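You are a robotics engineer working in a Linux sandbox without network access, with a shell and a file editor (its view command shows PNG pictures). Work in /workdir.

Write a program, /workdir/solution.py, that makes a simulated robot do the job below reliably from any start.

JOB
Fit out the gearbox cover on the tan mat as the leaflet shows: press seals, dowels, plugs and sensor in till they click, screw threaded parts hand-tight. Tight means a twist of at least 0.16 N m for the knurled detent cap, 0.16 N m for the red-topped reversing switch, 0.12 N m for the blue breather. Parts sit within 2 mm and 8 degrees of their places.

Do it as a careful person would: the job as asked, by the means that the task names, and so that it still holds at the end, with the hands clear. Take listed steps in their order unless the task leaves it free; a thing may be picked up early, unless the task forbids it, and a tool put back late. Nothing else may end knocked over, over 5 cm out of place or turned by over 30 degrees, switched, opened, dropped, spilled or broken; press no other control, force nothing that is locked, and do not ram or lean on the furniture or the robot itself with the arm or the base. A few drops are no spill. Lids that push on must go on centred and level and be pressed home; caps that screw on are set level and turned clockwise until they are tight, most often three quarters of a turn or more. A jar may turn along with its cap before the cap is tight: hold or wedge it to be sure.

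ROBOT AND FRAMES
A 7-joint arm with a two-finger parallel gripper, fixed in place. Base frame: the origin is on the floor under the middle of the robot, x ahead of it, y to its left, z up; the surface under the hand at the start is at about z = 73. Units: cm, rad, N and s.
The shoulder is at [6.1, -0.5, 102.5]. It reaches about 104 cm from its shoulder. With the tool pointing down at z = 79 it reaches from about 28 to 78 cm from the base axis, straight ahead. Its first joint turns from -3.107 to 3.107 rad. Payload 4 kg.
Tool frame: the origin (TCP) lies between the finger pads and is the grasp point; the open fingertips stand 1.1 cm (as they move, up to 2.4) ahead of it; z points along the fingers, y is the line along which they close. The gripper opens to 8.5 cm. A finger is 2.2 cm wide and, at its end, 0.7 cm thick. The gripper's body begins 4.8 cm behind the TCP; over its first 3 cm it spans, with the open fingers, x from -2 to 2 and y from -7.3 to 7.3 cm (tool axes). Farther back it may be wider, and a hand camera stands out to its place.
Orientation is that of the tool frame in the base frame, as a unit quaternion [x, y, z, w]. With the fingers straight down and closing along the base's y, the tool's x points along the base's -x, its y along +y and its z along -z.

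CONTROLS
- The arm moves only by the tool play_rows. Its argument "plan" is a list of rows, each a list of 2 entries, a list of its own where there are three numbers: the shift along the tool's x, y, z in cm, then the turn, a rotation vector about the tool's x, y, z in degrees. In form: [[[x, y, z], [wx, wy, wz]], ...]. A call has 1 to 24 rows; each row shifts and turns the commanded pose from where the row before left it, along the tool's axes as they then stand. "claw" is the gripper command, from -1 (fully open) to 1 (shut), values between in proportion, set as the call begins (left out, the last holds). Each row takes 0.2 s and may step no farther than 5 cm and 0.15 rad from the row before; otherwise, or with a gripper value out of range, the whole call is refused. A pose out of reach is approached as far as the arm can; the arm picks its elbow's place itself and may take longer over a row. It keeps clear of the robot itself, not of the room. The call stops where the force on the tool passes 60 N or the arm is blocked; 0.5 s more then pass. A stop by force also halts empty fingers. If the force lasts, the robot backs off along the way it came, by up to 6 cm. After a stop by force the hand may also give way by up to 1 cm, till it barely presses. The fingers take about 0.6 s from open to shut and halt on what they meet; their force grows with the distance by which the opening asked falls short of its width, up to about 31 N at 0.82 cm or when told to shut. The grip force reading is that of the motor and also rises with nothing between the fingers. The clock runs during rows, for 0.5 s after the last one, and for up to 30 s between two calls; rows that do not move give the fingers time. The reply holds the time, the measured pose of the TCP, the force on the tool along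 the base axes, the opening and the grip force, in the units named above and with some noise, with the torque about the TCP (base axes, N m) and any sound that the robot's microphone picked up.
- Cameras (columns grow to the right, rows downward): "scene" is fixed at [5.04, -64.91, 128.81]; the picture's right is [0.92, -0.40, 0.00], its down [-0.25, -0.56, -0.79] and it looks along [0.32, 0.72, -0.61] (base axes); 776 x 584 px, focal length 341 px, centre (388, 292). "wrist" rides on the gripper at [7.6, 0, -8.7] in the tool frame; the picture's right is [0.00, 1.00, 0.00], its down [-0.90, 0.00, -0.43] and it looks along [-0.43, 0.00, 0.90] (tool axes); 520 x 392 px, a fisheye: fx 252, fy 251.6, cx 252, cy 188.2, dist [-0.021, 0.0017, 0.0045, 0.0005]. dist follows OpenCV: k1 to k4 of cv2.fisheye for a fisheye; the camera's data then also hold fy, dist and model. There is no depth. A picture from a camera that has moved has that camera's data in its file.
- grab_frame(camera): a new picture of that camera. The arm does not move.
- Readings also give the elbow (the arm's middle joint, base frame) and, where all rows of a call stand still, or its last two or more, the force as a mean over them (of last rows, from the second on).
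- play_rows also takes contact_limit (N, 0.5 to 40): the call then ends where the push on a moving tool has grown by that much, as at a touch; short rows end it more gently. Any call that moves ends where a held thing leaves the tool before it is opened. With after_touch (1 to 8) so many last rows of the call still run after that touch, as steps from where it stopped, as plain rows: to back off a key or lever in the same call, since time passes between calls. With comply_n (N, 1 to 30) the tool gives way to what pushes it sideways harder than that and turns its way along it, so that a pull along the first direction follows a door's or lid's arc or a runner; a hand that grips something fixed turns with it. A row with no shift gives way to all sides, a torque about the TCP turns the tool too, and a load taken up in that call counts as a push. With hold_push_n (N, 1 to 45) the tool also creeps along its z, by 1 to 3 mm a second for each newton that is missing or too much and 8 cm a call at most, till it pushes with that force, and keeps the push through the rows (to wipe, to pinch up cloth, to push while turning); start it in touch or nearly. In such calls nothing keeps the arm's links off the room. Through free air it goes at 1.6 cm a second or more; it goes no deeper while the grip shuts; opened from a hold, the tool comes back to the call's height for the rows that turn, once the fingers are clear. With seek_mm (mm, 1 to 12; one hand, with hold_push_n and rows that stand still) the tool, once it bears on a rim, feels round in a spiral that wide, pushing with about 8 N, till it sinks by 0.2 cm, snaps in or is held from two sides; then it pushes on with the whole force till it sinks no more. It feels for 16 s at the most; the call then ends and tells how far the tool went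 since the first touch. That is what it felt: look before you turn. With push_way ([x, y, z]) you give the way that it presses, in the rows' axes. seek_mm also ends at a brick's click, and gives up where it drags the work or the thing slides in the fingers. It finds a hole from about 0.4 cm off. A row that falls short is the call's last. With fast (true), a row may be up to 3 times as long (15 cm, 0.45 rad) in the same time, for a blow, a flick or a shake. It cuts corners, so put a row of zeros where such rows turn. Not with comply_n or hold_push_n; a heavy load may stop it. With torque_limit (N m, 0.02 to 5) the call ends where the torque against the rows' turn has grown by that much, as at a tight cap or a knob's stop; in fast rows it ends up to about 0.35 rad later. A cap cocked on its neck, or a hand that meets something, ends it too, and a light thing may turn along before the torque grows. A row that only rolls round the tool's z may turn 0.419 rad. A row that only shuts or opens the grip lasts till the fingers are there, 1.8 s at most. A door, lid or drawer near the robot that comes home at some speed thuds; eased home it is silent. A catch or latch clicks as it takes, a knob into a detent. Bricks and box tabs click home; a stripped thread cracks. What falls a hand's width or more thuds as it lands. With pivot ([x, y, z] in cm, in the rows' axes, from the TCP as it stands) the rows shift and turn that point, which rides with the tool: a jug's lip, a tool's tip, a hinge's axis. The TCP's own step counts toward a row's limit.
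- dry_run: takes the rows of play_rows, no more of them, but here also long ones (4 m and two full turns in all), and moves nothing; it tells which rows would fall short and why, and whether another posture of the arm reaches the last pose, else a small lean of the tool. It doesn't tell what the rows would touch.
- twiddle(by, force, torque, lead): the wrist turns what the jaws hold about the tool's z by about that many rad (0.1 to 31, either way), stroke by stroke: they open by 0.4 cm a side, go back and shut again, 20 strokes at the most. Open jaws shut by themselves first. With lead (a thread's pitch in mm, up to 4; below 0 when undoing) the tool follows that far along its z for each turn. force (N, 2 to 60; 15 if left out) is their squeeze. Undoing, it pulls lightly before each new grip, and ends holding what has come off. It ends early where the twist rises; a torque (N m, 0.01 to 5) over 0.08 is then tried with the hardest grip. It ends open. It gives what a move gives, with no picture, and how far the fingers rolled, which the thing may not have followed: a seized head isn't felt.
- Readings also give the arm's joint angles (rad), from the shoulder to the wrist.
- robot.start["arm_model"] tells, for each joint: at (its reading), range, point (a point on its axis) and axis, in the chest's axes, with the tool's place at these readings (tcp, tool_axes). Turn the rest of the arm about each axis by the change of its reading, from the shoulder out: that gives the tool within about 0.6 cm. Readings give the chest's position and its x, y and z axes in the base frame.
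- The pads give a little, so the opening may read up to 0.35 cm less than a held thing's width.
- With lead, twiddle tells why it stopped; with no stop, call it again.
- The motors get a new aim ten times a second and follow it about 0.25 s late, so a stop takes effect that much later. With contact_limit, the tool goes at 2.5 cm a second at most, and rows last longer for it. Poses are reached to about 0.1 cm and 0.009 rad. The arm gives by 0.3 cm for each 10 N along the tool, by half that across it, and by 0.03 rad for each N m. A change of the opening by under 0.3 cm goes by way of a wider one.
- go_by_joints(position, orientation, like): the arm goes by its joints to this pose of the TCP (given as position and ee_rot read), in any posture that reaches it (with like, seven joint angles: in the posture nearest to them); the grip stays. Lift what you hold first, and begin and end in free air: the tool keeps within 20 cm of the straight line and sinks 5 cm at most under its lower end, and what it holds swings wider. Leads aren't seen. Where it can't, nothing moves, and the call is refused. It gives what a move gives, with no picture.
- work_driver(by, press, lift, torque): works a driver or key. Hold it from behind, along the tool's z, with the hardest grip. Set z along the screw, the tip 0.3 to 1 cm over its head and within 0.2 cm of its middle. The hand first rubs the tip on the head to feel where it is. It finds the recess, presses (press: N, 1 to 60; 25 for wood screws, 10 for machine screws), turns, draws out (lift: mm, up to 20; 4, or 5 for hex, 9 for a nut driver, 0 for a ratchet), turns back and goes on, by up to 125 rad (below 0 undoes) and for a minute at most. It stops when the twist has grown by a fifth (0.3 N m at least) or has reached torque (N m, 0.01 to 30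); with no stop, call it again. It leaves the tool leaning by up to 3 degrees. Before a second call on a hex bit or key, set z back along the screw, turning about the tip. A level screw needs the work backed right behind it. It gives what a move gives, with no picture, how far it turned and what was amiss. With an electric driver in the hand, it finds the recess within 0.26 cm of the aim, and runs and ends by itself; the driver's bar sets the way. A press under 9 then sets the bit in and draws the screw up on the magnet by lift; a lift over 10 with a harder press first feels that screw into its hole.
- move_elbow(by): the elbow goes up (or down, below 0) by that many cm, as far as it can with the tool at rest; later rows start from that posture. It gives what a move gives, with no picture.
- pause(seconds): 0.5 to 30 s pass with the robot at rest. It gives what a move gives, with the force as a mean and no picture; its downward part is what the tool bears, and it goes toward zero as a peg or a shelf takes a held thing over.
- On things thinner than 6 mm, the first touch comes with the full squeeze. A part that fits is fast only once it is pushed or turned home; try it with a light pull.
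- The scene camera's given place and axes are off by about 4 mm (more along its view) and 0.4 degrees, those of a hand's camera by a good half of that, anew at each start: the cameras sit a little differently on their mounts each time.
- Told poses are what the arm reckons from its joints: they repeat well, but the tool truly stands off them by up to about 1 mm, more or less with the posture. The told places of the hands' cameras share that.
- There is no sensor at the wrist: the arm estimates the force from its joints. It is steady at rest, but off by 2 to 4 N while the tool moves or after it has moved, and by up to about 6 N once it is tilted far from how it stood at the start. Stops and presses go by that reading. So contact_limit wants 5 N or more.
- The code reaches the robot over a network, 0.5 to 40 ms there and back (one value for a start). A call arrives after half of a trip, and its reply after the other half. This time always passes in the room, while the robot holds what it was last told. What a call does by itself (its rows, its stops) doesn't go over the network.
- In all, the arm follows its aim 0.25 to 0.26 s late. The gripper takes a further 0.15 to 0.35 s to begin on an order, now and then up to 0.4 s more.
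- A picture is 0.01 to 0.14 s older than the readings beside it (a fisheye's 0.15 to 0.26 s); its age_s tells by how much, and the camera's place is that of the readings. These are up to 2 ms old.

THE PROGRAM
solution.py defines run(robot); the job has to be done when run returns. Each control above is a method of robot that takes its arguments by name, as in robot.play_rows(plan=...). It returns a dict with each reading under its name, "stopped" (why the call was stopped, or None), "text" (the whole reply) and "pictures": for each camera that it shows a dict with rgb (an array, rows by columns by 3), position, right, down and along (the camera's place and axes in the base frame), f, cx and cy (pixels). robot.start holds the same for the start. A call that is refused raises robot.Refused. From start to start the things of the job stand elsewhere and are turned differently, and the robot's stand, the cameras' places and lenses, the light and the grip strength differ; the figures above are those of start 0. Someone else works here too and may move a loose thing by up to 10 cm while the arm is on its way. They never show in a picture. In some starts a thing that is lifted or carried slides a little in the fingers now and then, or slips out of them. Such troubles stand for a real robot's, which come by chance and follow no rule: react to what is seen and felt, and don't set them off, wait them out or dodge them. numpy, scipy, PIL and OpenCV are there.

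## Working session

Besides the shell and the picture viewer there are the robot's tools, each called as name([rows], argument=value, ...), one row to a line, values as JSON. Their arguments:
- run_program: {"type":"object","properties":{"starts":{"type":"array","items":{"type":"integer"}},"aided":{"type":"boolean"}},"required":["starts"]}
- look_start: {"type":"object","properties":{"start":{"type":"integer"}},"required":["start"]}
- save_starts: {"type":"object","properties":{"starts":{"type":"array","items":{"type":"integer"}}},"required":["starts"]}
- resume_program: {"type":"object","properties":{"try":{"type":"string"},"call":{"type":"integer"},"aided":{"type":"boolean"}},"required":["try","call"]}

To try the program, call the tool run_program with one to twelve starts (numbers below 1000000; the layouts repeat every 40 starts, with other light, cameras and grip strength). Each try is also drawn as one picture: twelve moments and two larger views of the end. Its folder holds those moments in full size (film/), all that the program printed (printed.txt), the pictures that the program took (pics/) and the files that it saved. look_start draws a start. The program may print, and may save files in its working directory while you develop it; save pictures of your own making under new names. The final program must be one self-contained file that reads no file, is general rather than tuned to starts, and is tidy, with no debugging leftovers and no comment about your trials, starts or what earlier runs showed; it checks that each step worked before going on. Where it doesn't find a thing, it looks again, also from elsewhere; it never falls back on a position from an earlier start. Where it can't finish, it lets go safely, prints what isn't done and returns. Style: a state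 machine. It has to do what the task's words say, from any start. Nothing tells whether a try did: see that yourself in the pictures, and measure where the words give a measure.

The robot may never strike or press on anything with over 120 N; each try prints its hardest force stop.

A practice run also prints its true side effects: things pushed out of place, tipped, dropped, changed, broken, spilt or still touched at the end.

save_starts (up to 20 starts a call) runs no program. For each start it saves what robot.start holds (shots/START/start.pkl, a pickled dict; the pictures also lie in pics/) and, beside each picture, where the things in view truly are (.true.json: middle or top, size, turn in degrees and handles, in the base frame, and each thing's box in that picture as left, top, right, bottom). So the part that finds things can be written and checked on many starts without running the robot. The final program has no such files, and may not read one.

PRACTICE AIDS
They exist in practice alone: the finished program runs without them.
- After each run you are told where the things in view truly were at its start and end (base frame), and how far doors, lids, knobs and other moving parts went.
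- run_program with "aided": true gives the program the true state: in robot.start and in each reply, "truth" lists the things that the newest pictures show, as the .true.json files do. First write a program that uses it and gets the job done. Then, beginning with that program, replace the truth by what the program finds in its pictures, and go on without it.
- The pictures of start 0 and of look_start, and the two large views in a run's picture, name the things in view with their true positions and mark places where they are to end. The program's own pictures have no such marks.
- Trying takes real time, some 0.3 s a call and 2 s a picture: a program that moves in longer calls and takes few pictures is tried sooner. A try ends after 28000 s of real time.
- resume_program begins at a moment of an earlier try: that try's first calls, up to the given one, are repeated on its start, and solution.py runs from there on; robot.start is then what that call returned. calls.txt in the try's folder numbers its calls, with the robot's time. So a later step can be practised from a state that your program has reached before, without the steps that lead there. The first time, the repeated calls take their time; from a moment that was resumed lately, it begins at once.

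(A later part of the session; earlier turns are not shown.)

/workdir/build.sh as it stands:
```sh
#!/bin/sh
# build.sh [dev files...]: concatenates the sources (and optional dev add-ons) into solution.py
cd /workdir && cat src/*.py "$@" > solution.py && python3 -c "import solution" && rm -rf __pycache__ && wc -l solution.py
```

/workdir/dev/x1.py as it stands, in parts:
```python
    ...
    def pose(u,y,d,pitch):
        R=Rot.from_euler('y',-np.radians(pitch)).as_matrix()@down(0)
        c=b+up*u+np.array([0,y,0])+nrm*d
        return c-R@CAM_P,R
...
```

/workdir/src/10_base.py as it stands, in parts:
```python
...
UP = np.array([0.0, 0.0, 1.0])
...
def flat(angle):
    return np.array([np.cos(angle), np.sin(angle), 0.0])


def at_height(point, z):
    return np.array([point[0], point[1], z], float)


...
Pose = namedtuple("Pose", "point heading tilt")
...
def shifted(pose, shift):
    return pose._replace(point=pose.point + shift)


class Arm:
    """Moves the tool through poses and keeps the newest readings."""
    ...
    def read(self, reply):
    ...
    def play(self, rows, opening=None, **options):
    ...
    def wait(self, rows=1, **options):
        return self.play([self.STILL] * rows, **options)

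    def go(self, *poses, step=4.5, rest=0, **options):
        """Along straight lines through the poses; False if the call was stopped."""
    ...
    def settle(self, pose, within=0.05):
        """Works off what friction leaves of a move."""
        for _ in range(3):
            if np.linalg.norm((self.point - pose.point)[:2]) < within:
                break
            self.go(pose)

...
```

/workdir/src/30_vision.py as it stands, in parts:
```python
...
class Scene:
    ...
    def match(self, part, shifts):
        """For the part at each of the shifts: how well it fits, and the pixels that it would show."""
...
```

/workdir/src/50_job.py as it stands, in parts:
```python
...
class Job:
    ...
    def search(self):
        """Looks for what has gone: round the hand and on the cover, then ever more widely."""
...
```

```bash
cd /workdir && ls runs/012_start19 | head; sed -n '258,274p' runs/012_start19/calls.txt | cut -c1-400; grep -n " j \[" runs/012_start19/log.txt | sed -n '/breather/p' | head -22 | cut -c1-150; sed -n '284,289p' runs/012_start13/calls.txt | cut -c1-600; grep -B1 -A3 "^screw red" runs/012_start13/log.txt | cut -c1-250
```

```text
calls.txt
data.pkl
film
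film.png
log.txt
pics
printed.txt
solution.py
258 495.8 s play_rows
259 495.8 s grab_frame
260 500.3 s play_rows
261 501.6 s play_rows
262 504.1 s play_rows
263 505.6 s play_rows
264 506.6 s play_rows
265 511.0 s play_rows
266 511.0 s grab_frame
267 514.6 s play_rows
268 514.6 s grab_frame
269 517.8 s play_rows
270 517.8 s grab_frame
271 519.3 s play_rows
272 520.0 s play_rows
273 520.7 s play_rows
274 521.4 s play_rows
317:approach blue breather/vent sw -0 tilt -0 j [0.3, 1.2, -0.0, 0.5, 0.0, 1.5, 0.0]
318:inspect blue breather/vent sw -0 tilt -0 j [0.3, 1.2, -0.0, 0.5, 0.0, 1.5, 0.0]
324:approach blue breather/vent sw 61 tilt 12 j [-0.2, 1.0, -0.4, 1.0, 0.2, 1.1, 1.1]
328:pick blue breather/vent sw 131 tilt -6 j [0.0, 1.1, -0.5, 0.8, 0.5, 1.3, 2.0]
336:lost blue breather/vent sw 133 tilt -5 j [0.0, 1.2, -0.5, 0.8, 0.5, 1.2, 2.1]
341:search blue breather/vent sw 133 tilt -5 j [0.0, 1.1, -0.5, 0.8, 0.5, 1.3, 2.1]
358:approach blue breather/vent sw 91 tilt 12 j [-0.1, 1.1, -0.6, 0.8, 0.3, 1.3, 1.5]
360:inspect blue breather/vent sw 91 tilt 12 j [-0.1, 1.1, -0.6, 0.8, 0.3, 1.3, 1.5]
366:approach blue breather/vent sw 62 tilt 12 j [-0.2, 1.0, -0.5, 1.0, 0.2, 1.1, 1.0]
370:pick blue breather/vent sw 122 tilt -5 j [0.0, 1.1, -0.5, 0.7, 0.6, 1.3, 1.9]
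377:set_down blue breather/vent sw 129 tilt -5 j [0.0, 1.2, -0.5, 0.7, 0.6, 1.3, 2.0]
385:inspect blue breather/vent sw 48 tilt 65 j [-1.2, 1.5, -1.1, 1.7, -0.1, 0.2, 1.8]
391:approach blue breather/vent sw 36 tilt 12 j [-0.8, 1.5, -1.8, 1.3, -1.6, -1.6, 3.1]
395:pick blue breather/vent sw 37 tilt 12 j [-0.8, 1.5, -1.9, 1.3, -1.5, -1.7, 3.1]
405:search blue breather/vent sw 37 tilt 12 j [-0.8, 1.5, -1.9, 1.3, -1.5, -1.7, 3.1]
421:approach blue breather/vent sw 41 tilt 12 j [-0.3, 1.5, -1.9, 1.4, -1.6, -1.7, 3.1]
423:inspect blue breather/vent sw 41 tilt 12 j [-0.3, 1.5, -1.9, 1.4, -1.6, -1.7, 3.1]
429:approach blue breather/vent sw 36 tilt 12 j [-0.7, 1.5, -1.8, 1.3, -1.6, -1.6, 3.1]
433:pick blue breather/vent sw 36 tilt 12 j [-0.7, 1.5, -1.8, 1.3, -1.6, -1.6, 3.1]
443:search blue breather/vent sw 36 tilt 12 j [-0.7, 1.5, -1.9, 1.3, -1.6, -1.7, 3.1]
459:approach blue breather/vent sw 41 tilt 12 j [-0.3, 1.5, -1.9, 1.4, -1.6, -1.7, 3.1]
461:inspect blue breather/vent sw 41 tilt 12 j [-0.3, 1.5, -1.9, 1.4, -1.6, -1.7, 3.1]
284 638.6 s grab_frame
285 640.2 s play_rows
286 642.2 s play_rows
287 665.6 s twiddle
288 666.8 s play_rows
289 667.9 s play_rows
   286 t642 7 {'contact_limit': 6} p[72.81, 14.67, 80.83] f[0, 1, 0] w2.67 g38.6 stopped in row 7: TOUCH
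screw red-topped reversing switch/switch sw 0 tilt 0 j [0.2, 1.1, -0.0, 0.7, 0.0, 1.3, 0.0]
   287 t666 twiddle {'by': 24.0, 'lead': 1.5, 'torque': 0.22} p[72.66, 13.99, 80.77] f[-1, 1, 0] w0.0 g31.1 fingers rolled: 2.967 | strokes: 2 | stopped: the grip shut on nothing
   288 t667 3  p[72.66, 13.98, 80.77] f[0, 1, 0] w0.0 g30.8 
   289 t668 3  p[72.64, 13.99, 84.78] f[2, 1, -1] w0.0 g31.4 
```

View /workdir/runs/012_start13/film.png

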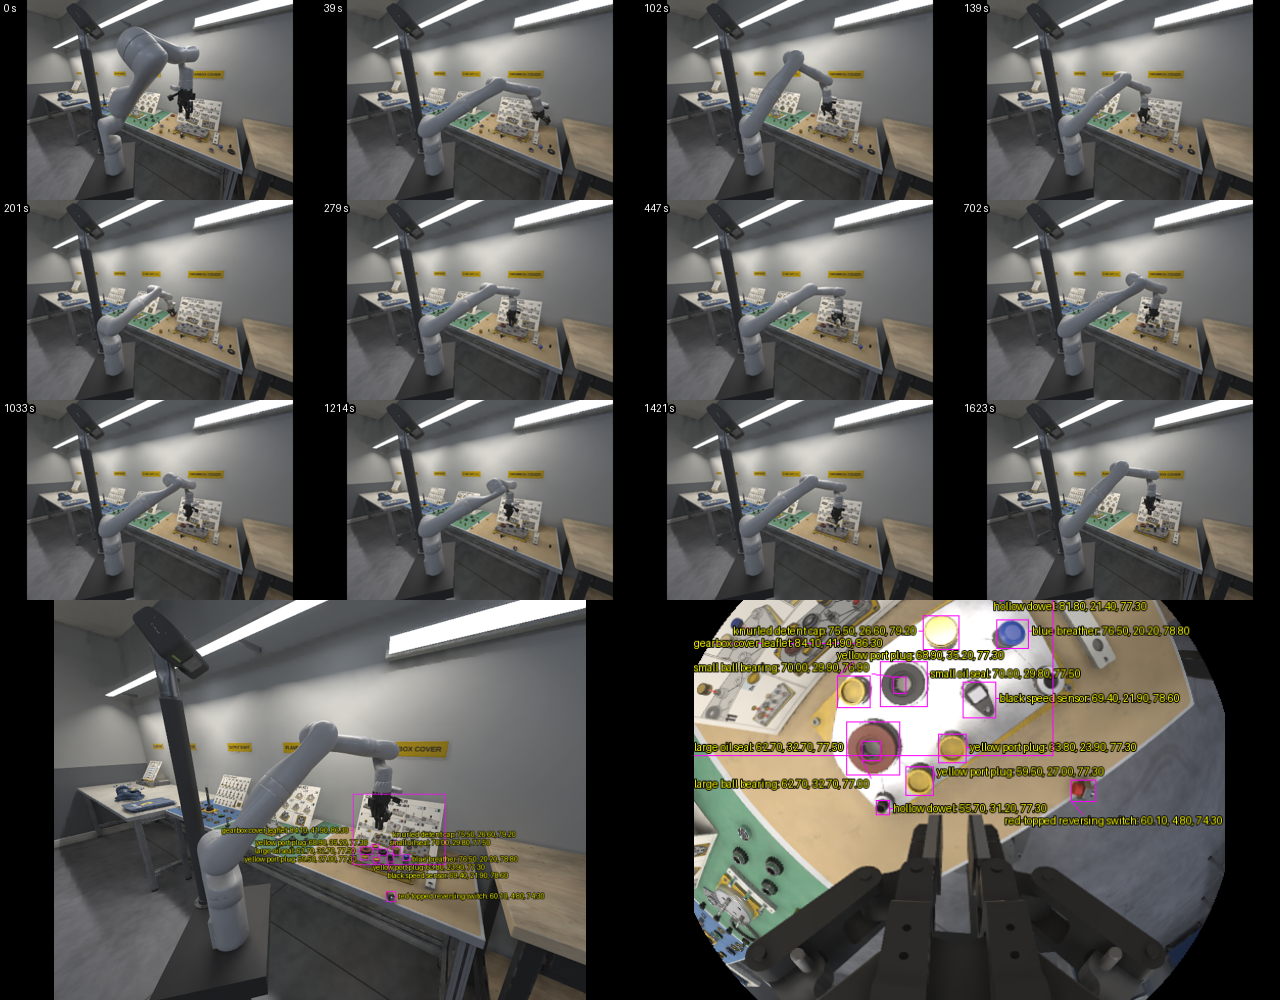

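```bash
cd /workdir && cat > dev/tw.py <<'E'
import re,glob,sys,numpy as np
for d in sys.argv[1:]:
  for f in sorted(glob.glob(d+'/log.txt')):
    L=open(f).read().split('\n'); prev=None; name=''; out=[]
    for l in L:
        m=re.match(r'screw (.*?)/.* tilt (-?\d+)',l)
        if m: name=m[1].split()[-1][:4]; out.append(f'| {name} t{m[2]} z{prev[2]:.2f}')
        p=re.search(r' p\[(.*?)\]',l)
        if p:
            p=np.array(eval(p[1]))
            if ' twiddle ' in l and 'lead\': -' not in l:
                r=re.search(r'rolled: ([\d.]+)',l); out.append(f'd{np.linalg.norm((p-prev)[:2]):.2f},{p[2]-prev[2]:.2f} r{float(r[1]):.0f}')
            prev=p
    print(f.split('/')[1],' '.join(out))
E
python dev/tw.py 'runs/01[012]_*' | cut -c1-230; grep -h "TRUTH set_in" -A4 runs/011_start13/log.txt | grep -A5 "z \[80.[01], 83.[34]" | cut -c1-200 | head
```

```text
010_start17 | cap t-0 z81.81 d0.07,-0.27 r16 d0.01,0.01 r3 | brea t1 z81.90 d0.10,-0.31 r16 d0.06,-0.01 r3 | swit t-0 z80.76 d0.04,-0.29 r16 d0.04,-0.06 r3
010_start3 | brea t-0 z81.93 d0.03,-0.29 r16 d0.07,0.00 r3 | swit t0 z80.76 d0.12,-0.41 r16 d0.11,-0.02 r2
010_start6 | cap t0 z81.74 d0.07,-0.37 r15 d0.06,-0.03 r3 | brea t0 z81.92 d0.09,-0.41 r16 d0.03,-0.05 r3 | swit t0 z80.52 d0.05,-0.37 r16 d0.02,-0.05 r3
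011_start13 | cap t7 z81.89 d0.10,0.03 r15 d0.04,0.03 r3 | brea t5 z81.96 d0.03,-0.30 r15 d0.06,-0.06 r3 | swit t-0 z80.85 d0.10,-0.08 r16 d0.08,-0.07 r6
011_start19 | cap t0 z81.86 d0.02,-0.53 r16 d0.04,-0.07 r3 | brea t0 z81.98 d0.07,-0.38 r16 d0.04,-0.03 r2 | swit t0 z80.69 d0.15,-0.41 r16 d0.07,-0.08 r2
011_start22 | cap t0 z81.85 d0.08,-0.37 r16 d0.04,-0.04 r3 | brea t-0 z81.89 d0.03,-0.39 r16 d0.04,-0.02 r2 | swit t-1 z80.61 d0.08,-0.39 r16 d0.03,-0.01 r2
011_start28 | cap t0 z81.84 d0.04,-0.25 r16 d0.06,-0.01 r2 | brea t0 z81.95 d0.04,-0.23 r16 d0.07,-0.09 r2 | swit t0 z80.71 d0.04,-0.29 r16 d0.05,-0.01 r3
011_start30 | cap t0 z81.83 d0.15,-0.32 r16 d0.11,0.01 r2 | brea t-0 z81.91 d0.09,-0.29 r16 d0.08,-0.13 r2
011_start33 | cap t-0 z81.85 d0.11,-0.39 r15 d0.02,-0.04 r3 | brea t1 z81.88 d0.04,-0.35 r16 d0.03,-0.03 r2 | swit t-0 z80.76 d0.09,-0.31 r16 d0.03,-0.17 r6
011_start37 | brea t0 z81.93 d0.12,-0.34 r16 d0.08,-0.06 r3 | swit t-0 z80.59 d0.10,-0.28 r16 d0.11,0.01 r2
011_start39 | cap t0 z81.82 d0.19,-0.37 r16 d0.05,-0.04 r3 | brea t0 z81.88 d0.06,-0.39 r16 d0.02,-0.04 r3 | swit t1 z80.67 d0.04,-0.29 r16 d0.09,-0.07 r3
011_start4 | cap t0 z81.75 d0.04,-0.40 r16 d0.04,-0.09 r2 | brea t-0 z81.96 d0.09,-0.34 r16 d0.07,-0.10 r3 | swit t0 z80.73 d0.09,-0.21 r16 d0.13,-0.21 r3
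011_start9 | cap t-0 z81.87 d0.30,-0.30 r16 d0.05,-0.02 r3 | brea t-0 z82.06 d0.05,-0.22 r16 d0.12,-0.09 r6 | swit t0 z80.78 d0.13,-0.31 r16 d0.04,-0.05 r2
012_start10 | cap t0 z81.79 d0.19,-0.23 r16 d0.07,-0.08 r3 | brea t0 z81.97 d0.03,-0.27 r16 d0.04,-0.05 r3 | swit t-1 z80.69 d0.14,-0.26 r16 d0.07,-0.03 r2
012_start13 | cap t7 z81.82 d0.03,-0.05 r15 d0.01,-0.01 r3 | brea t5 z82.00 d0.12,-0.30 r15 d0.11,-0.04 r3 | swit t0 z80.83 d0.70,-0.06 r3
012_start19 | cap t0 z81.81 d0.00,-0.40 r15 d0.08,-0.11 r4 | swit t0 z80.64 d0.11,-0.34 r16 d0.08,-0.05 r2
  TRUTH set_in [73.0, 14.6, 81.7] yaw -168.0 tilt 1 z [80.0, 83.3] from bore [ 0.09 -0.02] in hand off [ 0.15  0.04 -0.04]
   295 t729 5 {'contact_limit': 8} p[72.91, 14.64, 81.46] f[1, 1, 0] w2.73 g38.4 
   296 t729 1  p[72.91, 14.64, 81.51] f[1, 1, -1] w2.73 g38.5 
   297 t730 1  p[72.79, 14.56, 81.52] f[2, 2, -1] w2.73 g39.0 
   298 t731 1  p[72.86, 14.64, 81.45] f[1, 1, -1] w2.73 g38.7 
--
```

```bash
cd /workdir && cat > dev/slides.py <<'E'
import re,glob,sys,numpy as np
for d in sys.argv[1:]:
  for f in sorted(glob.glob(d+'/log.txt')):
    name=''; last=None; n=0; cnt=0
    for l in open(f):
        m=re.match(r'   (\d+) ',l)
        if m: n=int(m[1])
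        m=re.match(r'([a-z_]+) (.*?)/',l)
        if m: name=m[2]
        m=re.match(r'  TRUTH (\w+) .* tilt (\d+) .*in hand off \[(.*?)\]',l)
        if m:
            o=np.array(m[3].split(),float); t=int(m[2])
            if m[1]=='set_in' and last is not None:
                cnt+=1
                if np.linalg.norm(o-last[0])>0.22 or t>3: print(f.split('/')[1],n,name,'carry',last,'set_in',o,t)
            last=(o,t) if m[1]=='carry' else None
E
python dev/slides.py 'runs/01[012]_*' | cut -c1-200; grep -h -B3 "^lost" runs/01[012]_*/log.txt | grep -v -e picture -e '^--' | cut -c1-170 | grep -v seal | head -50
```

```text
010_start3 79 large oil seal carry (array([-5.97, -0.64,  3.02]), 0) set_in [-22.21 -17.35   7.33] 0
011_start9 92 large oil seal carry (array([ 0.05, -0.07, -0.38]), 9) set_in [-0.   -0.05 -0.47] 9
012_start13 566 black speed sensor carry (array([ 0.15,  0.  , -0.04]), 1) set_in [0.2  0.05 0.44] 0
  TRUTH set_down [63.0, 64.6, 76.4] yaw -148.0 tilt 0 z [75.8, 77.0] from bore [ 0.41 32.02] in hand off [0.2  0.08 0.28]
   75 t131 6  p[49.27, 47.18, 78.17] f[2, 0, 0] w5.15 g0.1 
  TRUTH take_out [75.5, 26.6, 79.4] yaw -71.0 tilt 0 z [78.0, 80.8] from bore [0.04 0.11] in hand off [0.17 0.06 1.66]
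   213 t507 8 {'contact_limit': 20} p[75.04, 26.53, 86.0] f[2, 0, -1] w0.0 g27.5 
lost knurled detent cap/detent sw 0 tilt 7 j [0.4, 1.2, 0.0, 0.5, -0.0, 1.4, 0.0]
  TRUTH carry [52.9, 55.2, 76.9] yaw 26.0 tilt 1 z [76.0, 77.8] from bore [-15.91  20.08] in hand off [ 0.17  0.09 -0.01]
   399 t1081 8  p[68.84, 35.05, 83.17] f[2, 1, 0] w0.0 g31.7 stopped in row 8: the held thing left the tool; the commanded pose is now the measured one
lost yellow port plug/port 1 sw 30 tilt 3 j [0.5, 1.2, -0.1, 0.5, 0.0, 1.4, 0.5]
  TRUTH carry [32.1, 39.6, 76.9] yaw 31.0 tilt 0 z [76.0, 77.7] from bore [-36.71   4.48] in hand off [ 0.23  0.01 -0.01]
   415 t1106 10  p[60.36, 36.26, 82.61] f[0, 1, -1] w0.0 g31.2 stopped in row 9: the held thing left the tool; the commanded pose is now the measured one
lost yellow port plug/port 1 sw 25 tilt 2 j [0.5, 1.0, -0.1, 1.0, 0.1, 1.2, 0.4]
  TRUTH carry [26.4, 59.8, 76.6] yaw -155.0 tilt 0 z [75.9, 77.2] from bore [-11.52  23.61] in hand off [ 0.11 -0.04 -0.01]
   86 t144 8  p[37.87, 36.1, 82.54] f[0, 0, 0] w5.15 g0.7 
   106 t178 1  p[51.97, 43.42, 80.65] f[-1, 0, 0] w5.16 g1.0 
   107 t179 1  p[52.0, 43.29, 80.52] f[0, 0, 0] w5.12 g0.9 
   108 t180 1  p[52.05, 43.35, 80.64] f[0, 0, 0] w5.16 g0.6 
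  TRUTH carry [23.2, 59.3, 76.3] yaw -56.0 tilt 1 z [75.7, 77.0] from bore [-25.38  12.44] in hand off [0.09 0.02 0.27]
   136 t238 12  p[48.59, 46.83, 82.61] f[1, -1, 0] w5.13 g0.1 
   148 t253 5 {'contact_limit': 10} p[31.92, 55.04, 75.37] f[0, 0, 2] w7.25 g0.0 
   149 t255 3 {'claw': -0.2} p[31.92, 55.05, 75.44] f[0, 0, 1] w5.15 g1.0 
   150 t256 4  p[31.89, 55.03, 78.45] f[0, 0, 0] w5.15 g0.5 
  TRUTH set_in [48.6, 46.8, 80.7] yaw -107.0 tilt 1 z [80.0, 81.3] from bore [ 0.02 -0.06] in hand off [-0.09  0.03  0.07]
   169 t279 5 {'contact_limit': 8} p[48.56, 46.83, 80.62] f[1, -3, 1] w5.15 g0.6 
   499 t1014 5 {'contact_limit': 10} p[33.39, 60.1, 76.19] f[1, -2, -1] w4.53 g0.0 
   500 t1015 3 {'claw': 1.0} p[33.4, 60.11, 76.19] f[0, -2, -1] w2.99 g37.6 
   501 t1017 4  p[33.4, 60.17, 79.22] f[0, -2, -3] w0.0 g30.4 stopped in row 4: the held thing left the tool; the commanded pose is now the measured one
lost yellow port plug/port 2 sw 0 tilt 0 j [1.1, 1.1, -0.0, 0.9, 0.0, 1.2, -0.0]
  TRUTH carry [26.0, 31.7, 76.3] yaw 136.0 tilt 1 z [75.6, 76.9] from bore [-26.19   2.64] in hand off [-0.03  0.    0.25]
   76 t130 8  p[52.19, 28.98, 82.52] f[-1, 0, 0] w5.13 g0.3 
  TRUTH carry [25.7, 40.8, 76.3] yaw 76.0 tilt 0 z [75.6, 76.9] from bore [-19.32  -2.54] in hand off [-0.03  0.04  0.32]
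   75 t123 6  p[45.0, 43.31, 82.66] f[0, 0, -1] w5.08 g0.0 
  TRUTH set_in [45.0, 43.3, 81.2] yaw 127.0 tilt 9 z [80.1, 82.2] from bore [-0.02 -0.04] in hand off [-0.   -0.05 -0.47]
   93 t146 5 {'contact_limit': 8} p[44.97, 43.33, 80.44] f[0, 1, 0] w5.16 g0.6 
  TRUTH carry [42.9, 40.9, 76.8] yaw 4.0 tilt 0 z [76.0, 77.5] from bore [-19.65   8.33] in hand off [ 0.15  0.07 -0.04]
   33 t81 11  p[57.87, 34.25, 81.41] f[1, 1, -1] w0.0 g30.6 stopped in row 9: the held thing left the tool; the commanded pose is now the measured one
lost large ball bearing/large sw 1 tilt 0 j [0.5, 1.0, -0.1, 1.1, 0.1, 1.1, -0.0]
  TRUTH take_out [60.1, 4.8, 74.3] yaw 0.0 tilt 90 z [72.3, 76.4] from bore [-12.8   -9.83] in hand off [-15.14   3.64   4.68]
   296 t677 8 {'contact_limit': 20} p[72.68, 14.0, 83.63] f[0, 1, -1] w0.0 g31.3 
lost red-topped reversing switch/switch sw 10 tilt -0 j [0.2, 1.1, -0.1, 0.7, 0.1, 1.4, 0.2]
   227 t430 1  p[74.64, 8.91, 76.55] f[-1, 0, 0] w3.95 g0.0 
   228 t431 3 {'claw': 1.0} p[74.64, 8.91, 76.56] f[-2, 0, -1] w2.47 g25.7 
   229 t433 4  p[74.69, 8.93, 79.54] f[-1, 1, 0] w0.0 g21.5 
lost blue breather/vent sw 133 tilt -5 j [0.0, 1.2, -0.5, 0.8, 0.5, 1.2, 2.1]
```

```bash
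cd /workdir && cat > dev/x5.py <<'E'


def run(robot):
    arm = Arm(robot)
    def tell(tag):
        t = [t for t in robot.grab_frame(camera='wrist')['truth'] if 'switch' in t['name']]
        print(tag, arm.point, arm.reply['contact_force'], arm.opening, arm.stopped, [(x['centre'], x['yaw'], x['tilt'], x['foot_top_z']) for x in t], arm.reply['text'].split('\n')[0][:0])
    tell('touch')
    for i in range(3):
        arm.read(robot.twiddle(by=2.5, lead=1.5, torque=0.22)); tell('tw')
    print(arm.reply['text'])
E
./build.sh dev/x5.py
```

```text
1705 solution.py
```

resume_program(try="012_start13", call=286, aided=true)

```text
start 13: the program ran to its end; ended at 684 s after 7 calls; force stops 0; side effects: none; picture: runs/013_start13/film.png
truly, at the start (base frame, cm): large ball bearing middle [42.9, 40.9, 73.8], turned 5.0 degrees; small ball bearing middle [70.9, 1.1, 73.7], turned -85.0 degrees; detent plunger middle [79.0, 11.8, 74.9], turned 105.0 degrees; green detent spring middle [47.7, 31.2, 74.3], turned -160.0 degrees; large oil seal middle [62.9, 64.5, 73.6], turned -148.0 degrees; small oil seal middle [84.1, -2.8, 73.6], turned -46.0 degrees; hollow dowel middle [41.4, 49.5, 74.1], turned -37.0 degrees; hollow dowel middle [87.5, 1.3, 74.1], turned 107.0 degrees; yellow port plug middle [51.7, 27.3, 73.8], turned 177.0 degrees; yellow port plug middle [32.0, 39.7, 73.8], turned 32.0 degrees; yellow port plug middle [52.8, 55.3, 73.8], turned 26.0 degrees; knurled detent cap middle [39.7, 31.1, 74.3], turned 97.0 degrees; black speed sensor middle [56.6, 19.8, 75.2], turned 57.0 degrees; red-topped reversing switch middle [68.2, 12.9, 74.6], turned -141.0 degrees; blue breather middle [78.7, 1.1, 74.7], turned 127.0 degrees
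truly, at the end (base frame, cm): large oil seal middle [62.7, 32.7, 77.5], turned 177.0 degrees; small oil seal middle [70.0, 29.8, 77.5], turned -49.0 degrees; hollow dowel middle [87.5, 1.3, 74.1], turned 107.0 degrees; yellow port plug middle [51.7, 27.3, 73.8], turned 177.0 degrees; yellow port plug middle [32.0, 39.7, 73.8], turned 32.0 degrees; yellow port plug middle [52.8, 55.3, 73.8], turned 26.0 degrees; knurled detent cap middle [75.5, 26.6, 79.2], turned 80.0 degrees; black speed sensor middle [56.6, 19.8, 75.2], turned 57.0 degrees; red-topped reversing switch middle [73.0, 14.7, 78.7], turned -115.0 degrees; blue breather middle [76.5, 20.2, 78.8], turned 148.0 degrees; gearbox cover leaflet middle [84.1, 41.9, 86.3], turned -43.0 degrees
touch [72.82 14.66 80.82] [0.3, 0.6, -0.2] 2.67 stopped in row 7: the force on the tool changed by as much as was asked; the commanded pose now lies on the row's line, as far along as the tool got [([73.0, 14.7, 79.0], -167.0, 0, [77.4, 80.7])] 
tw [73.15 14.32 81.1 ] [0.1, 1.6, -0.7] 4.09 None [([73.0, 15.1, 78.9], 58.0, 31, [76.4, 81.4])] 
tw [73.04 14.62 81.79] [0.1, 0.4, 0.4] 1.8 the grip shut on nothing [([73.0, 14.7, 78.8], 28.0, 0, [77.2, 80.5])] 
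tw [72.9  14.79 81.71] [0.4, 0.6, -0.2] 2.76 None [([73.0, 14.7, 78.7], -115.0, 0, [77.1, 80.4])] 
t: 683.9
position: [72.9, 14.79, 81.71]
ee_rot: [0.86, -0.51, 0.003, -0.003]
contact_force: [0.4, 0.6, -0.2]
mean force: [0.55, 0.66, -0.04]
wrist_torque: [-0.01, 0.27, -0.14]
grip_width: 2.76
grip_force: 0.0
joint angles: [0.276, 1.122, 0.202, 0.714, -0.188, 1.312, -1.211]
elbow: [42.7, 9.81, 120.6]
chest position: [0.0, 0.01, 102.47]
chest axes: [[1.0, 0.0, 0.0], [0.0, 1.0, 0.0], [0.0, 0.0, 1.0]]
fingers rolled: 2.496
strokes: 3
```

```bash
cd /workdir && cat > dev/x5.py <<'E'


def run(robot):
    arm = Arm(robot)
    def tell(tag):
        t = [t for t in robot.grab_frame(camera='wrist')['truth'] if 'switch' in t['name']][0]
        print(tag, arm.point, np.round(arm.reply['contact_force']), (arm.stopped or '')[:30], t['centre'][:2], 'tilt', t['tilt'], 'foot', t['foot_top_z'][0], 't', arm.reply['t'])
    home = Pose(np.array([72.81, 14.63, 80.68]), arm.pose.heading, 0.0)
    for method in ('turn', 'circle', 'seek'):
        for off in ((0.08, 0.05), (0.2, 0), (-0.1, 0.2), (-0.2, -0.15)):
            target = shifted(home, np.array([*off, 0]))
            arm.go(shifted(arm.pose, 1.0 * UP), step=0.5); arm.go(shifted(target, 0.8 * UP)); arm.settle(shifted(target, 0.8 * UP))
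            arm.go(shifted(target, -0.3 * UP), step=0.15, contact_limit=6)
            tell(f'{method} {off} touch')
            if method == 'turn':
                arm.play([[[0, 0, 0], [0, 0, -8]]] * 6 + [[[0, 0, 0], [0, 0, 8]]] * 0, hold_push_n=10)
            if method == 'circle':
                p = arm.pose
                arm.go(*[shifted(p, 0.2 * flat(k * np.pi / 4)) for k in range(9)], p, step=0.12, hold_push_n=8)
            if method == 'seek':
                arm.wait(2, hold_push_n=9, seek_mm=3)
            tell('      after')
E
./build.sh dev/x5.py
```

```text
1716 solution.py
```

resume_program(try="012_start13", call=286, aided=true)

```text
start 13: the program ran to its end; ended at 804 s after 102 calls; force stops 0; side effects: ec switch is still touched; picture: runs/014_start13/film.png
truly, at the start (base frame, cm): large ball bearing middle [42.9, 40.9, 73.8], turned 5.0 degrees; small ball bearing middle [70.9, 1.1, 73.7], turned -85.0 degrees; detent plunger middle [79.0, 11.8, 74.9], turned 105.0 degrees; green detent spring middle [47.7, 31.2, 74.3], turned -160.0 degrees; large oil seal middle [62.9, 64.5, 73.6], turned -148.0 degrees; small oil seal middle [84.1, -2.8, 73.6], turned -46.0 degrees; hollow dowel middle [41.4, 49.5, 74.1], turned -37.0 degrees; hollow dowel middle [87.5, 1.3, 74.1], turned 107.0 degrees; yellow port plug middle [51.7, 27.3, 73.8], turned 177.0 degrees; yellow port plug middle [32.0, 39.7, 73.8], turned 32.0 degrees; yellow port plug middle [52.8, 55.3, 73.8], turned 26.0 degrees; knurled detent cap middle [39.7, 31.1, 74.3], turned 97.0 degrees; black speed sensor middle [56.6, 19.8, 75.2], turned 57.0 degrees; red-topped reversing switch middle [68.2, 12.9, 74.6], turned -141.0 degrees; blue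 breather middle [78.7, 1.1, 74.7], turned 127.0 degrees
truly, at the end (base frame, cm): large ball bearing middle [62.7, 32.7, 77.0], turned 36.0 degrees; small ball bearing middle [70.0, 29.9, 76.9], turned -62.0 degrees; large oil seal middle [62.7, 32.7, 77.5], turned 177.0 degrees; small oil seal middle [70.0, 29.8, 77.5], turned -49.0 degrees; hollow dowel middle [41.4, 49.5, 74.1], turned -37.0 degrees; hollow dowel middle [87.5, 1.3, 74.1], turned 107.0 degrees; yellow port plug middle [51.7, 27.3, 73.8], turned 177.0 degrees; yellow port plug middle [32.0, 39.7, 73.8], turned 32.0 degrees; yellow port plug middle [52.8, 55.3, 73.8], turned 26.0 degrees; knurled detent cap middle [75.5, 26.6, 79.2], turned 80.0 degrees; black speed sensor middle [56.6, 19.8, 75.2], turned 57.0 degrees; red-topped reversing switch middle [73.0, 14.7, 78.8], turned 72.0 degrees; blue breather middle [76.5, 20.2, 78.8], turned 148.0 degrees; gearbox cover leaflet middle [84.1, 41.9, 86.3], turned -43.0 degrees
turn (0.08, 0.05) touch [72.77 14.72 80.64] [2. 1. 0.] stopped in row 8: the force on [73.0, 14.7] tilt 0 foot 77.2 t 646.4
      after [73.01 14.87 80.37] [0. 2. 7.]  [73.0, 14.7] tilt 0 foot 77.2 t 648.5
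turn (0.2, 0) touch [72.99 14.71 80.66] [-1.  1.  2.]  [73.0, 14.7] tilt 0 foot 77.4 t 656.2
      after [73.05 14.94 80.05] [-1.  3.  7.]  [73.0, 14.7] tilt 0 foot 77.2 t 658.1
turn (-0.1, 0.2) touch [72.99 14.75 80.09] [ 4.  2. -2.] stopped in row 3: the force on [73.0, 14.7] tilt 0 foot 77.1 t 665.2
      after [72.97 14.78 80.1 ] [-2.  1. 10.]  [73.0, 14.7] tilt 0 foot 77.2 t 667.0
turn (-0.2, -0.15) touch [72.97 14.74 80.11] [ 6.  2. -4.] stopped in row 3: the force on [73.0, 14.7] tilt 0 foot 77.1 t 674.0
      after [72.96 14.75 80.13] [0. 1. 9.]  [73.0, 14.7] tilt 0 foot 77.2 t 675.9
circle (0.08, 0.05) touch [72.96 14.74 80.13] [ 7.  2. -4.] stopped in row 2: the force on [73.0, 14.7] tilt 0 foot 77.1 t 682.9
      after [72.96 14.74 80.13] [-1.  1.  7.]  [73.0, 14.7] tilt 0 foot 77.1 t 686.2
circle (0.2, 0) touch [72.96 14.73 80.15] [ 14.   6. -16.]  [73.0, 14.7] tilt 0 foot 77.1 t 691.8
      after [72.94 14.73 80.14] [-3.  3.  7.]  [73.0, 14.7] tilt 0 foot 77.1 t 695.2
circle (-0.1, 0.2) touch [72.93 14.73 80.17] [ 22.   4. -19.]  [73.0, 14.7] tilt 0 foot 77.1 t 701.0
      after [72.91 14.73 80.16] [6. 0. 7.]  [73.0, 14.7] tilt 0 foot 77.1 t 704.4
circle (-0.2, -0.15) touch [72.89 14.71 80.19] [ 6.  3. -4.] stopped in row 3: the force on [73.0, 14.7] tilt 0 foot 77.1 t 710.3
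      after [72.89 14.71 80.19] [-1.  2.  7.]  [73.0, 14.7] tilt 0 foot 77.1 t 713.7
seek (0.08, 0.05) touch [72.91 14.73 80.21] [ 14.   5. -17.]  [73.0, 14.7] tilt 0 foot 77.1 t 716.6
      after [72.98 14.74 80.14] [3. 4. 1.]  [73.0, 14.7] tilt 0 foot 77.1 t 734.3
seek (0.2, 0) touch [72.88 14.7  80.18] [ 14.   7. -16.]  [73.0, 14.7] tilt 0 foot 77.1 t 739.9
      after [72.87 14.73 80.13] [5. 1. 5.]  [73.0, 14.7] tilt 0 foot 77.1 t 757.9
seek (-0.1, 0.2) touch [72.83 14.72 80.16] [ 5.  2. -4.] stopped in row 2: the force on [73.0, 14.7] tilt 0 foot 77.1 t 763.7
      after [72.83 14.72 80.12] [5. 3. 6.]  [73.0, 14.7] tilt 0 foot 77.1 t 780.9
seek (-0.2, -0.15) touch [72.81 14.71 80.14] [ 6.  2. -3.] stopped in row 3: the force on [73.0, 14.7] tilt 0 foot 77.1 t 786.7
      after [72.78 14.71 80.09] [-4. -0.  6.]  [73.0, 14.7] tilt 0 foot 77.1 t 803.9
```

```bash
cd /workdir && cat > dev/x5.py <<'E'


def run(robot):
    arm = Arm(robot)
    def tell(tag):
        t = [t for t in robot.grab_frame(camera='wrist')['truth'] if 'switch' in t['name']][0]
        print(tag, arm.point, np.round(arm.reply['contact_force']), arm.opening, (arm.stopped or '')[:16], t['centre'][:2], 'yaw', t['yaw'], 'tilt', t['tilt'], 'foot', t['foot_top_z'][0], 'grip', round(arm.point[2] - t['foot_top_z'][0], 2))
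        return t
    home = Pose(np.array([72.81, 14.66, 80.68]), arm.pose.heading, 0.0)
    for off, push in (((0.2, 0), 6), ((-0.1, 0.2), 6), ((-0.2, -0.15), 6), ((0.05, -0.25), 6), ((0.0, 0.0), 6), ((0.3, 0.2), 6)):
        target = shifted(home, np.array([*off, 0]))
        arm.go(shifted(arm.pose, 1.0 * UP), step=0.5); arm.go(shifted(target, 0.8 * UP)); arm.settle(shifted(target, 0.8 * UP))
        arm.go(shifted(target, -0.3 * UP), step=0.15, contact_limit=6)
        tell(f'{off} touch')
        arm.play([[[0, 0, 0], [0, 0, 10]]] * 7, hold_push_n=push)
        tell('      turned')
        arm.go(shifted(arm.pose, 0.55 * UP), step=0.2, rest=2)
        t = tell('      pulled')
        if t['foot_top_z'][0] < 77.35:
            arm.wait(3, opening=3.5)
            arm.go(arm.pose._replace(point=at_height(arm.point, 80.66))); arm.wait(3, opening=0)
            arm.play([[[0, 0, -0.03], [0, 0, -10]]] * 10)
            tell('      undone')
E
./build.sh dev/x5.py
```

```text
1717 solution.py
```

resume_program(try="012_start13", call=286, aided=true)

```text
start 13: the program ran to its end; ended at 721 s after 66 calls; force stops 0; side effects: ec switch is still touched; picture: runs/015_start13/film.png
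truly, at the start (base frame, cm): large ball bearing middle [42.9, 40.9, 73.8], turned 5.0 degrees; small ball bearing middle [70.9, 1.1, 73.7], turned -85.0 degrees; detent plunger middle [79.0, 11.8, 74.9], turned 105.0 degrees; green detent spring middle [47.7, 31.2, 74.3], turned -160.0 degrees; large oil seal middle [62.9, 64.5, 73.6], turned -148.0 degrees; small oil seal middle [84.1, -2.8, 73.6], turned -46.0 degrees; hollow dowel middle [41.4, 49.5, 74.1], turned -37.0 degrees; hollow dowel middle [87.5, 1.3, 74.1], turned 107.0 degrees; yellow port plug middle [51.7, 27.3, 73.8], turned 177.0 degrees; yellow port plug middle [32.0, 39.7, 73.8], turned 32.0 degrees; yellow port plug middle [52.8, 55.3, 73.8], turned 26.0 degrees; knurled detent cap middle [39.7, 31.1, 74.3], turned 97.0 degrees; black speed sensor middle [56.6, 19.8, 75.2], turned 57.0 degrees; red-topped reversing switch middle [68.2, 12.9, 74.6], turned -141.0 degrees; blue breather middle [78.7, 1.1, 74.7], turned 127.0 degrees
truly, at the end (base frame, cm): large oil seal middle [62.7, 32.7, 77.5], turned 177.0 degrees; small oil seal middle [70.0, 29.8, 77.5], turned -49.0 degrees; hollow dowel middle [87.5, 1.3, 74.1], turned 107.0 degrees; yellow port plug middle [51.7, 27.3, 73.8], turned 177.0 degrees; yellow port plug middle [32.0, 39.7, 73.8], turned 32.0 degrees; yellow port plug middle [52.8, 55.3, 73.8], turned 26.0 degrees; knurled detent cap middle [75.5, 26.6, 79.2], turned 80.0 degrees; black speed sensor middle [56.6, 19.8, 75.2], turned 57.0 degrees; red-topped reversing switch middle [73.2, 14.7, 79.2], turned 123.0 degrees; blue breather middle [76.5, 20.2, 78.8], turned 148.0 degrees; gearbox cover leaflet middle [84.1, 41.9, 86.3], turned -43.0 degrees
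(0.2, 0) touch [73.09 14.71 81.09] [0. 0. 1.] 2.67 stopped in row 8 [73.3, 14.7] yaw -167.0 tilt 0 foot 77.6 grip 3.49
      turned [73.23 14.78 81.1 ] [1. 2. 4.] 2.67  [73.4, 14.6] yaw 123.0 tilt 1 foot 77.6 grip 3.5
      pulled [73.   14.71 81.03] [ 2.  1. -1.] 2.67  [73.1, 14.5] yaw 123.0 tilt 1 foot 77.5 grip 3.53
(-0.1, 0.2) touch [72.77 14.7  80.65] [ 2. -0.  1.] 2.67 stopped in row 8 [73.0, 14.7] yaw -167.0 tilt 0 foot 77.2 grip 3.45
      turned [72.86 14.9  80.63] [ 3. -1.  5.] 2.67  [73.0, 14.7] yaw 123.0 tilt 0 foot 77.1 grip 3.53
      pulled [72.85 14.9  80.63] [ 6.  0. -2.] 2.67  [73.0, 14.7] yaw 123.0 tilt 0 foot 77.1 grip 3.53
      undone [72.78 14.59 81.11] [ 1. -3. -3.] 2.67  [73.0, 14.7] yaw -137.0 tilt 0 foot 77.3 grip 3.81
(-0.2, -0.15) touch [72.69 14.67 80.9 ] [2. 3. 2.] 2.67 stopped in row 7 [73.0, 14.7] yaw -167.0 tilt 0 foot 77.2 grip 3.7
      turned [72.78 14.95 80.87] [1. 6. 6.] 2.67  [73.0, 14.7] yaw 123.0 tilt 0 foot 77.1 grip 3.77
      pulled [72.78 14.95 80.87] [ 5.  6. -2.] 2.67  [73.0, 14.7] yaw 123.0 tilt 0 foot 77.1 grip 3.77
      undone [72.81 14.69 81.29] [5. 2. 1.] 2.67  [72.8, 14.6] yaw -137.0 tilt 1 foot 77.5 grip 3.79
(0.05, -0.25) touch [72.92 14.37 81.32] [ 1.  1. -0.] 2.67 stopped in row 6 [72.9, 14.3] yaw -167.0 tilt 0 foot 77.6 grip 3.72
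      turned [73.07 14.32 81.33] [2. 0. 7.] 2.67  [73.1, 14.3] yaw 123.0 tilt 1 foot 77.6 grip 3.73
      pulled [72.93 14.35 81.32] [2. 1. 2.] 2.67  [72.9, 14.3] yaw 123.0 tilt 0 foot 77.6 grip 3.72
(0.0, 0.0) touch [72.99 14.75 80.89] [4. 1. 1.] 2.67 stopped in row 8 [73.0, 14.7] yaw -167.0 tilt 0 foot 77.2 grip 3.69
      turned [72.97 14.71 80.86] [ 2. -1.  6.] 2.67  [73.0, 14.7] yaw 123.0 tilt 0 foot 77.1 grip 3.76
      pulled [72.97 14.71 80.86] [ 7.  2. -2.] 2.67  [73.0, 14.7] yaw 123.0 tilt 0 foot 77.1 grip 3.76
      undone [72.79 14.68 81.06] [ 2.  1. -1.] 2.67  [72.9, 14.6] yaw -137.0 tilt 1 foot 77.5 grip 3.56
(0.3, 0.2) touch [73.09 14.93 81.18] [ 0.  0. -0.] 2.67 stopped in row 7 [73.2, 14.9] yaw -167.0 tilt 1 foot 77.6 grip 3.58
      turned [73.21 14.9  81.19] [ 1. -0.  6.] 2.67  [73.3, 14.8] yaw 123.0 tilt 1 foot 77.6 grip 3.59
      pulled [73.09 14.84 81.15] [ 0.  1. -1.] 2.67  [73.2, 14.7] yaw 123.0 tilt 1 foot 77.5 grip 3.65
```

```bash
cd /workdir && python - <<'E'
s=open('dev/x5.py').read()
s=s.replace("arm.go(shifted(arm.pose, 0.55 * UP), step=0.2, rest=2)","arm.go(shifted(arm.pose, 1.3 * UP), step=0.15, contact_limit=16)")
s=s.replace("(((0.2, 0), 6), ((-0.1, 0.2), 6), ((-0.2, -0.15), 6), ((0.05, -0.25), 6), ((0.0, 0.0), 6), ((0.3, 0.2), 6))","(((0.1, 0), 6), ((-0.1, 0.2), 6), ((0.2, 0.0), 6), ((0.05, -0.12), 6), ((0.12, 0.12), 6), ((-0.2, 0.1), 6), ((-0.2, -0.15), 6))")
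open('dev/x5.py','w').write(s)
E
./build.sh dev/x5.py
```

```text
1717 solution.py
```

resume_program(try="012_start13", call=286, aided=true)

```text
start 13: the program ran to its end; ended at 769 s after 111 calls; force stops 0; side effects: ec switch is still touched; picture: runs/016_start13/film.png
truly, at the start (base frame, cm): large ball bearing middle [42.9, 40.9, 73.8], turned 5.0 degrees; small ball bearing middle [70.9, 1.1, 73.7], turned -85.0 degrees; detent plunger middle [79.0, 11.8, 74.9], turned 105.0 degrees; green detent spring middle [47.7, 31.2, 74.3], turned -160.0 degrees; large oil seal middle [62.9, 64.5, 73.6], turned -148.0 degrees; small oil seal middle [84.1, -2.8, 73.6], turned -46.0 degrees; hollow dowel middle [41.4, 49.5, 74.1], turned -37.0 degrees; hollow dowel middle [87.5, 1.3, 74.1], turned 107.0 degrees; yellow port plug middle [51.7, 27.3, 73.8], turned 177.0 degrees; yellow port plug middle [32.0, 39.7, 73.8], turned 32.0 degrees; yellow port plug middle [52.8, 55.3, 73.8], turned 26.0 degrees; knurled detent cap middle [39.7, 31.1, 74.3], turned 97.0 degrees; black speed sensor middle [56.6, 19.8, 75.2], turned 57.0 degrees; red-topped reversing switch middle [68.2, 12.9, 74.6], turned -141.0 degrees; blue breather middle [78.7, 1.1, 74.7], turned 127.0 degrees
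truly, at the end (base frame, cm): large ball bearing middle [62.7, 32.7, 77.0], turned 36.0 degrees; small ball bearing middle [70.0, 29.9, 76.9], turned -62.0 degrees; large oil seal middle [62.7, 32.7, 77.5], turned 177.0 degrees; small oil seal middle [70.0, 29.8, 77.5], turned -49.0 degrees; hollow dowel middle [87.5, 1.3, 74.1], turned 107.0 degrees; yellow port plug middle [51.7, 27.3, 73.8], turned 177.0 degrees; yellow port plug middle [32.0, 39.7, 73.8], turned 32.0 degrees; yellow port plug middle [52.8, 55.3, 73.8], turned 26.0 degrees; knurled detent cap middle [75.5, 26.6, 79.2], turned 80.0 degrees; black speed sensor middle [56.6, 19.8, 75.2], turned 57.0 degrees; red-topped reversing switch middle [72.9, 14.7, 78.8], turned -137.0 degrees; blue breather middle [76.5, 20.2, 78.8], turned 148.0 degrees; gearbox cover leaflet middle [84.1, 41.9, 86.3], turned -43.0 degrees
167.0 tilt 0 foot 77.2 grip 4.55
      turned [72.95 14.72 81.72] [-0.  1.  6.] 1.8  [73.0, 14.7] yaw 123.0 tilt 0 foot 77.1 grip 4.62
      pulled [72.97 14.73 81.72] [  5.   3. -13.] 1.8  [73.0, 14.7] yaw 123.0 tilt 0 foot 77.1 grip 4.62
      undone [72.98 14.79 81.77] [ 1.  1. -1.] 1.8  [73.0, 14.7] yaw -137.0 tilt 0 foot 77.2 grip 4.57
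(0.2, 0.0) touch [73.02 14.76 81.68] [0. 1. 1.] 1.8 stopped in row 5 [73.0, 14.7] yaw -167.0 tilt 0 foot 77.2 grip 4.48
      turned [72.99 14.68 81.68] [-2.  0.  6.] 1.8  [73.0, 14.7] yaw 123.0 tilt 0 foot 77.1 grip 4.58
      pulled [72.99 14.68 81.68] [  4.   0. -12.] 1.8  [73.0, 14.7] yaw 123.0 tilt 0 foot 77.1 grip 4.58
      undone [73.07 14.77 81.8 ] [-0.  2. -1.] 1.8  [73.0, 14.7] yaw -137.0 tilt 0 foot 77.2 grip 4.6
(0.05, -0.12) touch [73.02 14.75 81.72] [2. 2. 0.] 1.8 stopped in row 5 [73.0, 14.7] yaw -167.0 tilt 0 foot 77.2 grip 4.52
      turned [73.   14.65 81.71] [-1. -0.  4.] 1.8  [73.0, 14.7] yaw 123.0 tilt 0 foot 77.1 grip 4.61
      pulled [73.   14.65 81.71] [  5.  -0. -13.] 1.8  [73.0, 14.7] yaw 123.0 tilt 0 foot 77.1 grip 4.61
      undone [73.04 14.73 81.81] [ 0.  2. -1.] 1.8  [73.0, 14.7] yaw -137.0 tilt 0 foot 77.2 grip 4.61
(0.12, 0.12) touch [73.   14.74 81.7 ] [2. 1. 1.] 1.8 stopped in row 4 [73.0, 14.7] yaw -167.0 tilt 0 foot 77.2 grip 4.5
      turned [72.96 14.69 81.69] [-2. -1.  6.] 1.8  [73.0, 14.7] yaw 123.0 tilt 0 foot 77.1 grip 4.59
      pulled [72.97 14.69 81.69] [  5.  -0. -12.] 1.8  [73.0, 14.7] yaw 123.0 tilt 0 foot 77.1 grip 4.59
      undone [72.99 14.78 81.83] [ 1.  1. -2.] 1.8  [73.0, 14.7] yaw -137.0 tilt 0 foot 77.3 grip 4.53
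(-0.2, 0.1) touch [72.89 14.73 81.71] [1. 0. 0.] 1.8 stopped in row 5 [73.0, 14.7] yaw -167.0 tilt 0 foot 77.2 grip 4.51
      turned [72.91 14.79 81.68] [-2.  0.  5.] 1.8  [73.0, 14.7] yaw 123.0 tilt 0 foot 77.1 grip 4.58
      pulled [72.93 14.78 81.68] [  5.   3. -10.] 1.8  [73.0, 14.7] yaw 123.0 tilt 0 foot 77.1 grip 4.58
      undone [72.9  14.77 81.79] [ 3.  1. -1.] 1.8  [72.9, 14.7] yaw -137.0 tilt 0 foot 77.2 grip 4.59
(-0.2, -0.15) touch [72.83 14.7  81.69] [ 1.  1. -0.] 1.8 stopped in row 5 [73.0, 14.7] yaw -162.0 tilt 0 foot 77.2 grip 4.49
      turned [72.87 14.83 81.66] [-1.  1.  5.] 1.8  [73.0, 14.7] yaw 128.0 tilt 0 foot 77.1 grip 4.56
      pulled [72.87 14.84 81.67] [  6.   3. -12.] 1.8  [73.0, 14.7] yaw 128.0 tilt 0 foot 77.1 grip 4.57
      undone [72.91 14.74 81.77] [4. 2. 0.] 1.8  [72.9, 14.7] yaw -137.0 tilt 0 foot 77.2 grip 4.57
```

```bash
cd /workdir && head -7 runs/016_start13/printed.txt
```

```text
(0.1, 0) touch [72.95 14.68 81.  ] [-0.  1.  0.] 2.67 stopped in row 7 [73.1, 14.7] yaw -167.0 tilt 0 foot 77.5 grip 3.5
      turned [72.87 14.86 80.62] [-2.  2.  4.] 2.67  [73.0, 14.7] yaw 123.0 tilt 0 foot 77.1 grip 3.52
      pulled [72.87 14.86 80.62] [  4.   5. -12.] 2.67  [73.0, 14.7] yaw 123.0 tilt 0 foot 77.1 grip 3.52
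      undone [72.95 14.71 81.84] [ 1.  2. -1.] 1.8  [73.0, 14.7] yaw -137.0 tilt 0 foot 77.2 grip 4.64
(-0.1, 0.2) touch [72.96 14.74 81.75] [-0. -0.  1.] 1.8 stopped in row 5 [73.0, 14.7] yaw -167.0 tilt 0 foot 77.2 grip 4.55
      turned [72.95 14.72 81.72] [-0.  1.  6.] 1.8  [73.0, 14.7] yaw 123.0 tilt 0 foot 77.1 grip 4.62
      pulled [72.97 14.73 81.72] [  5.   3. -13.] 1.8  [73.0, 14.7] yaw 123.0 tilt 0 foot 77.1 grip 4.62
```

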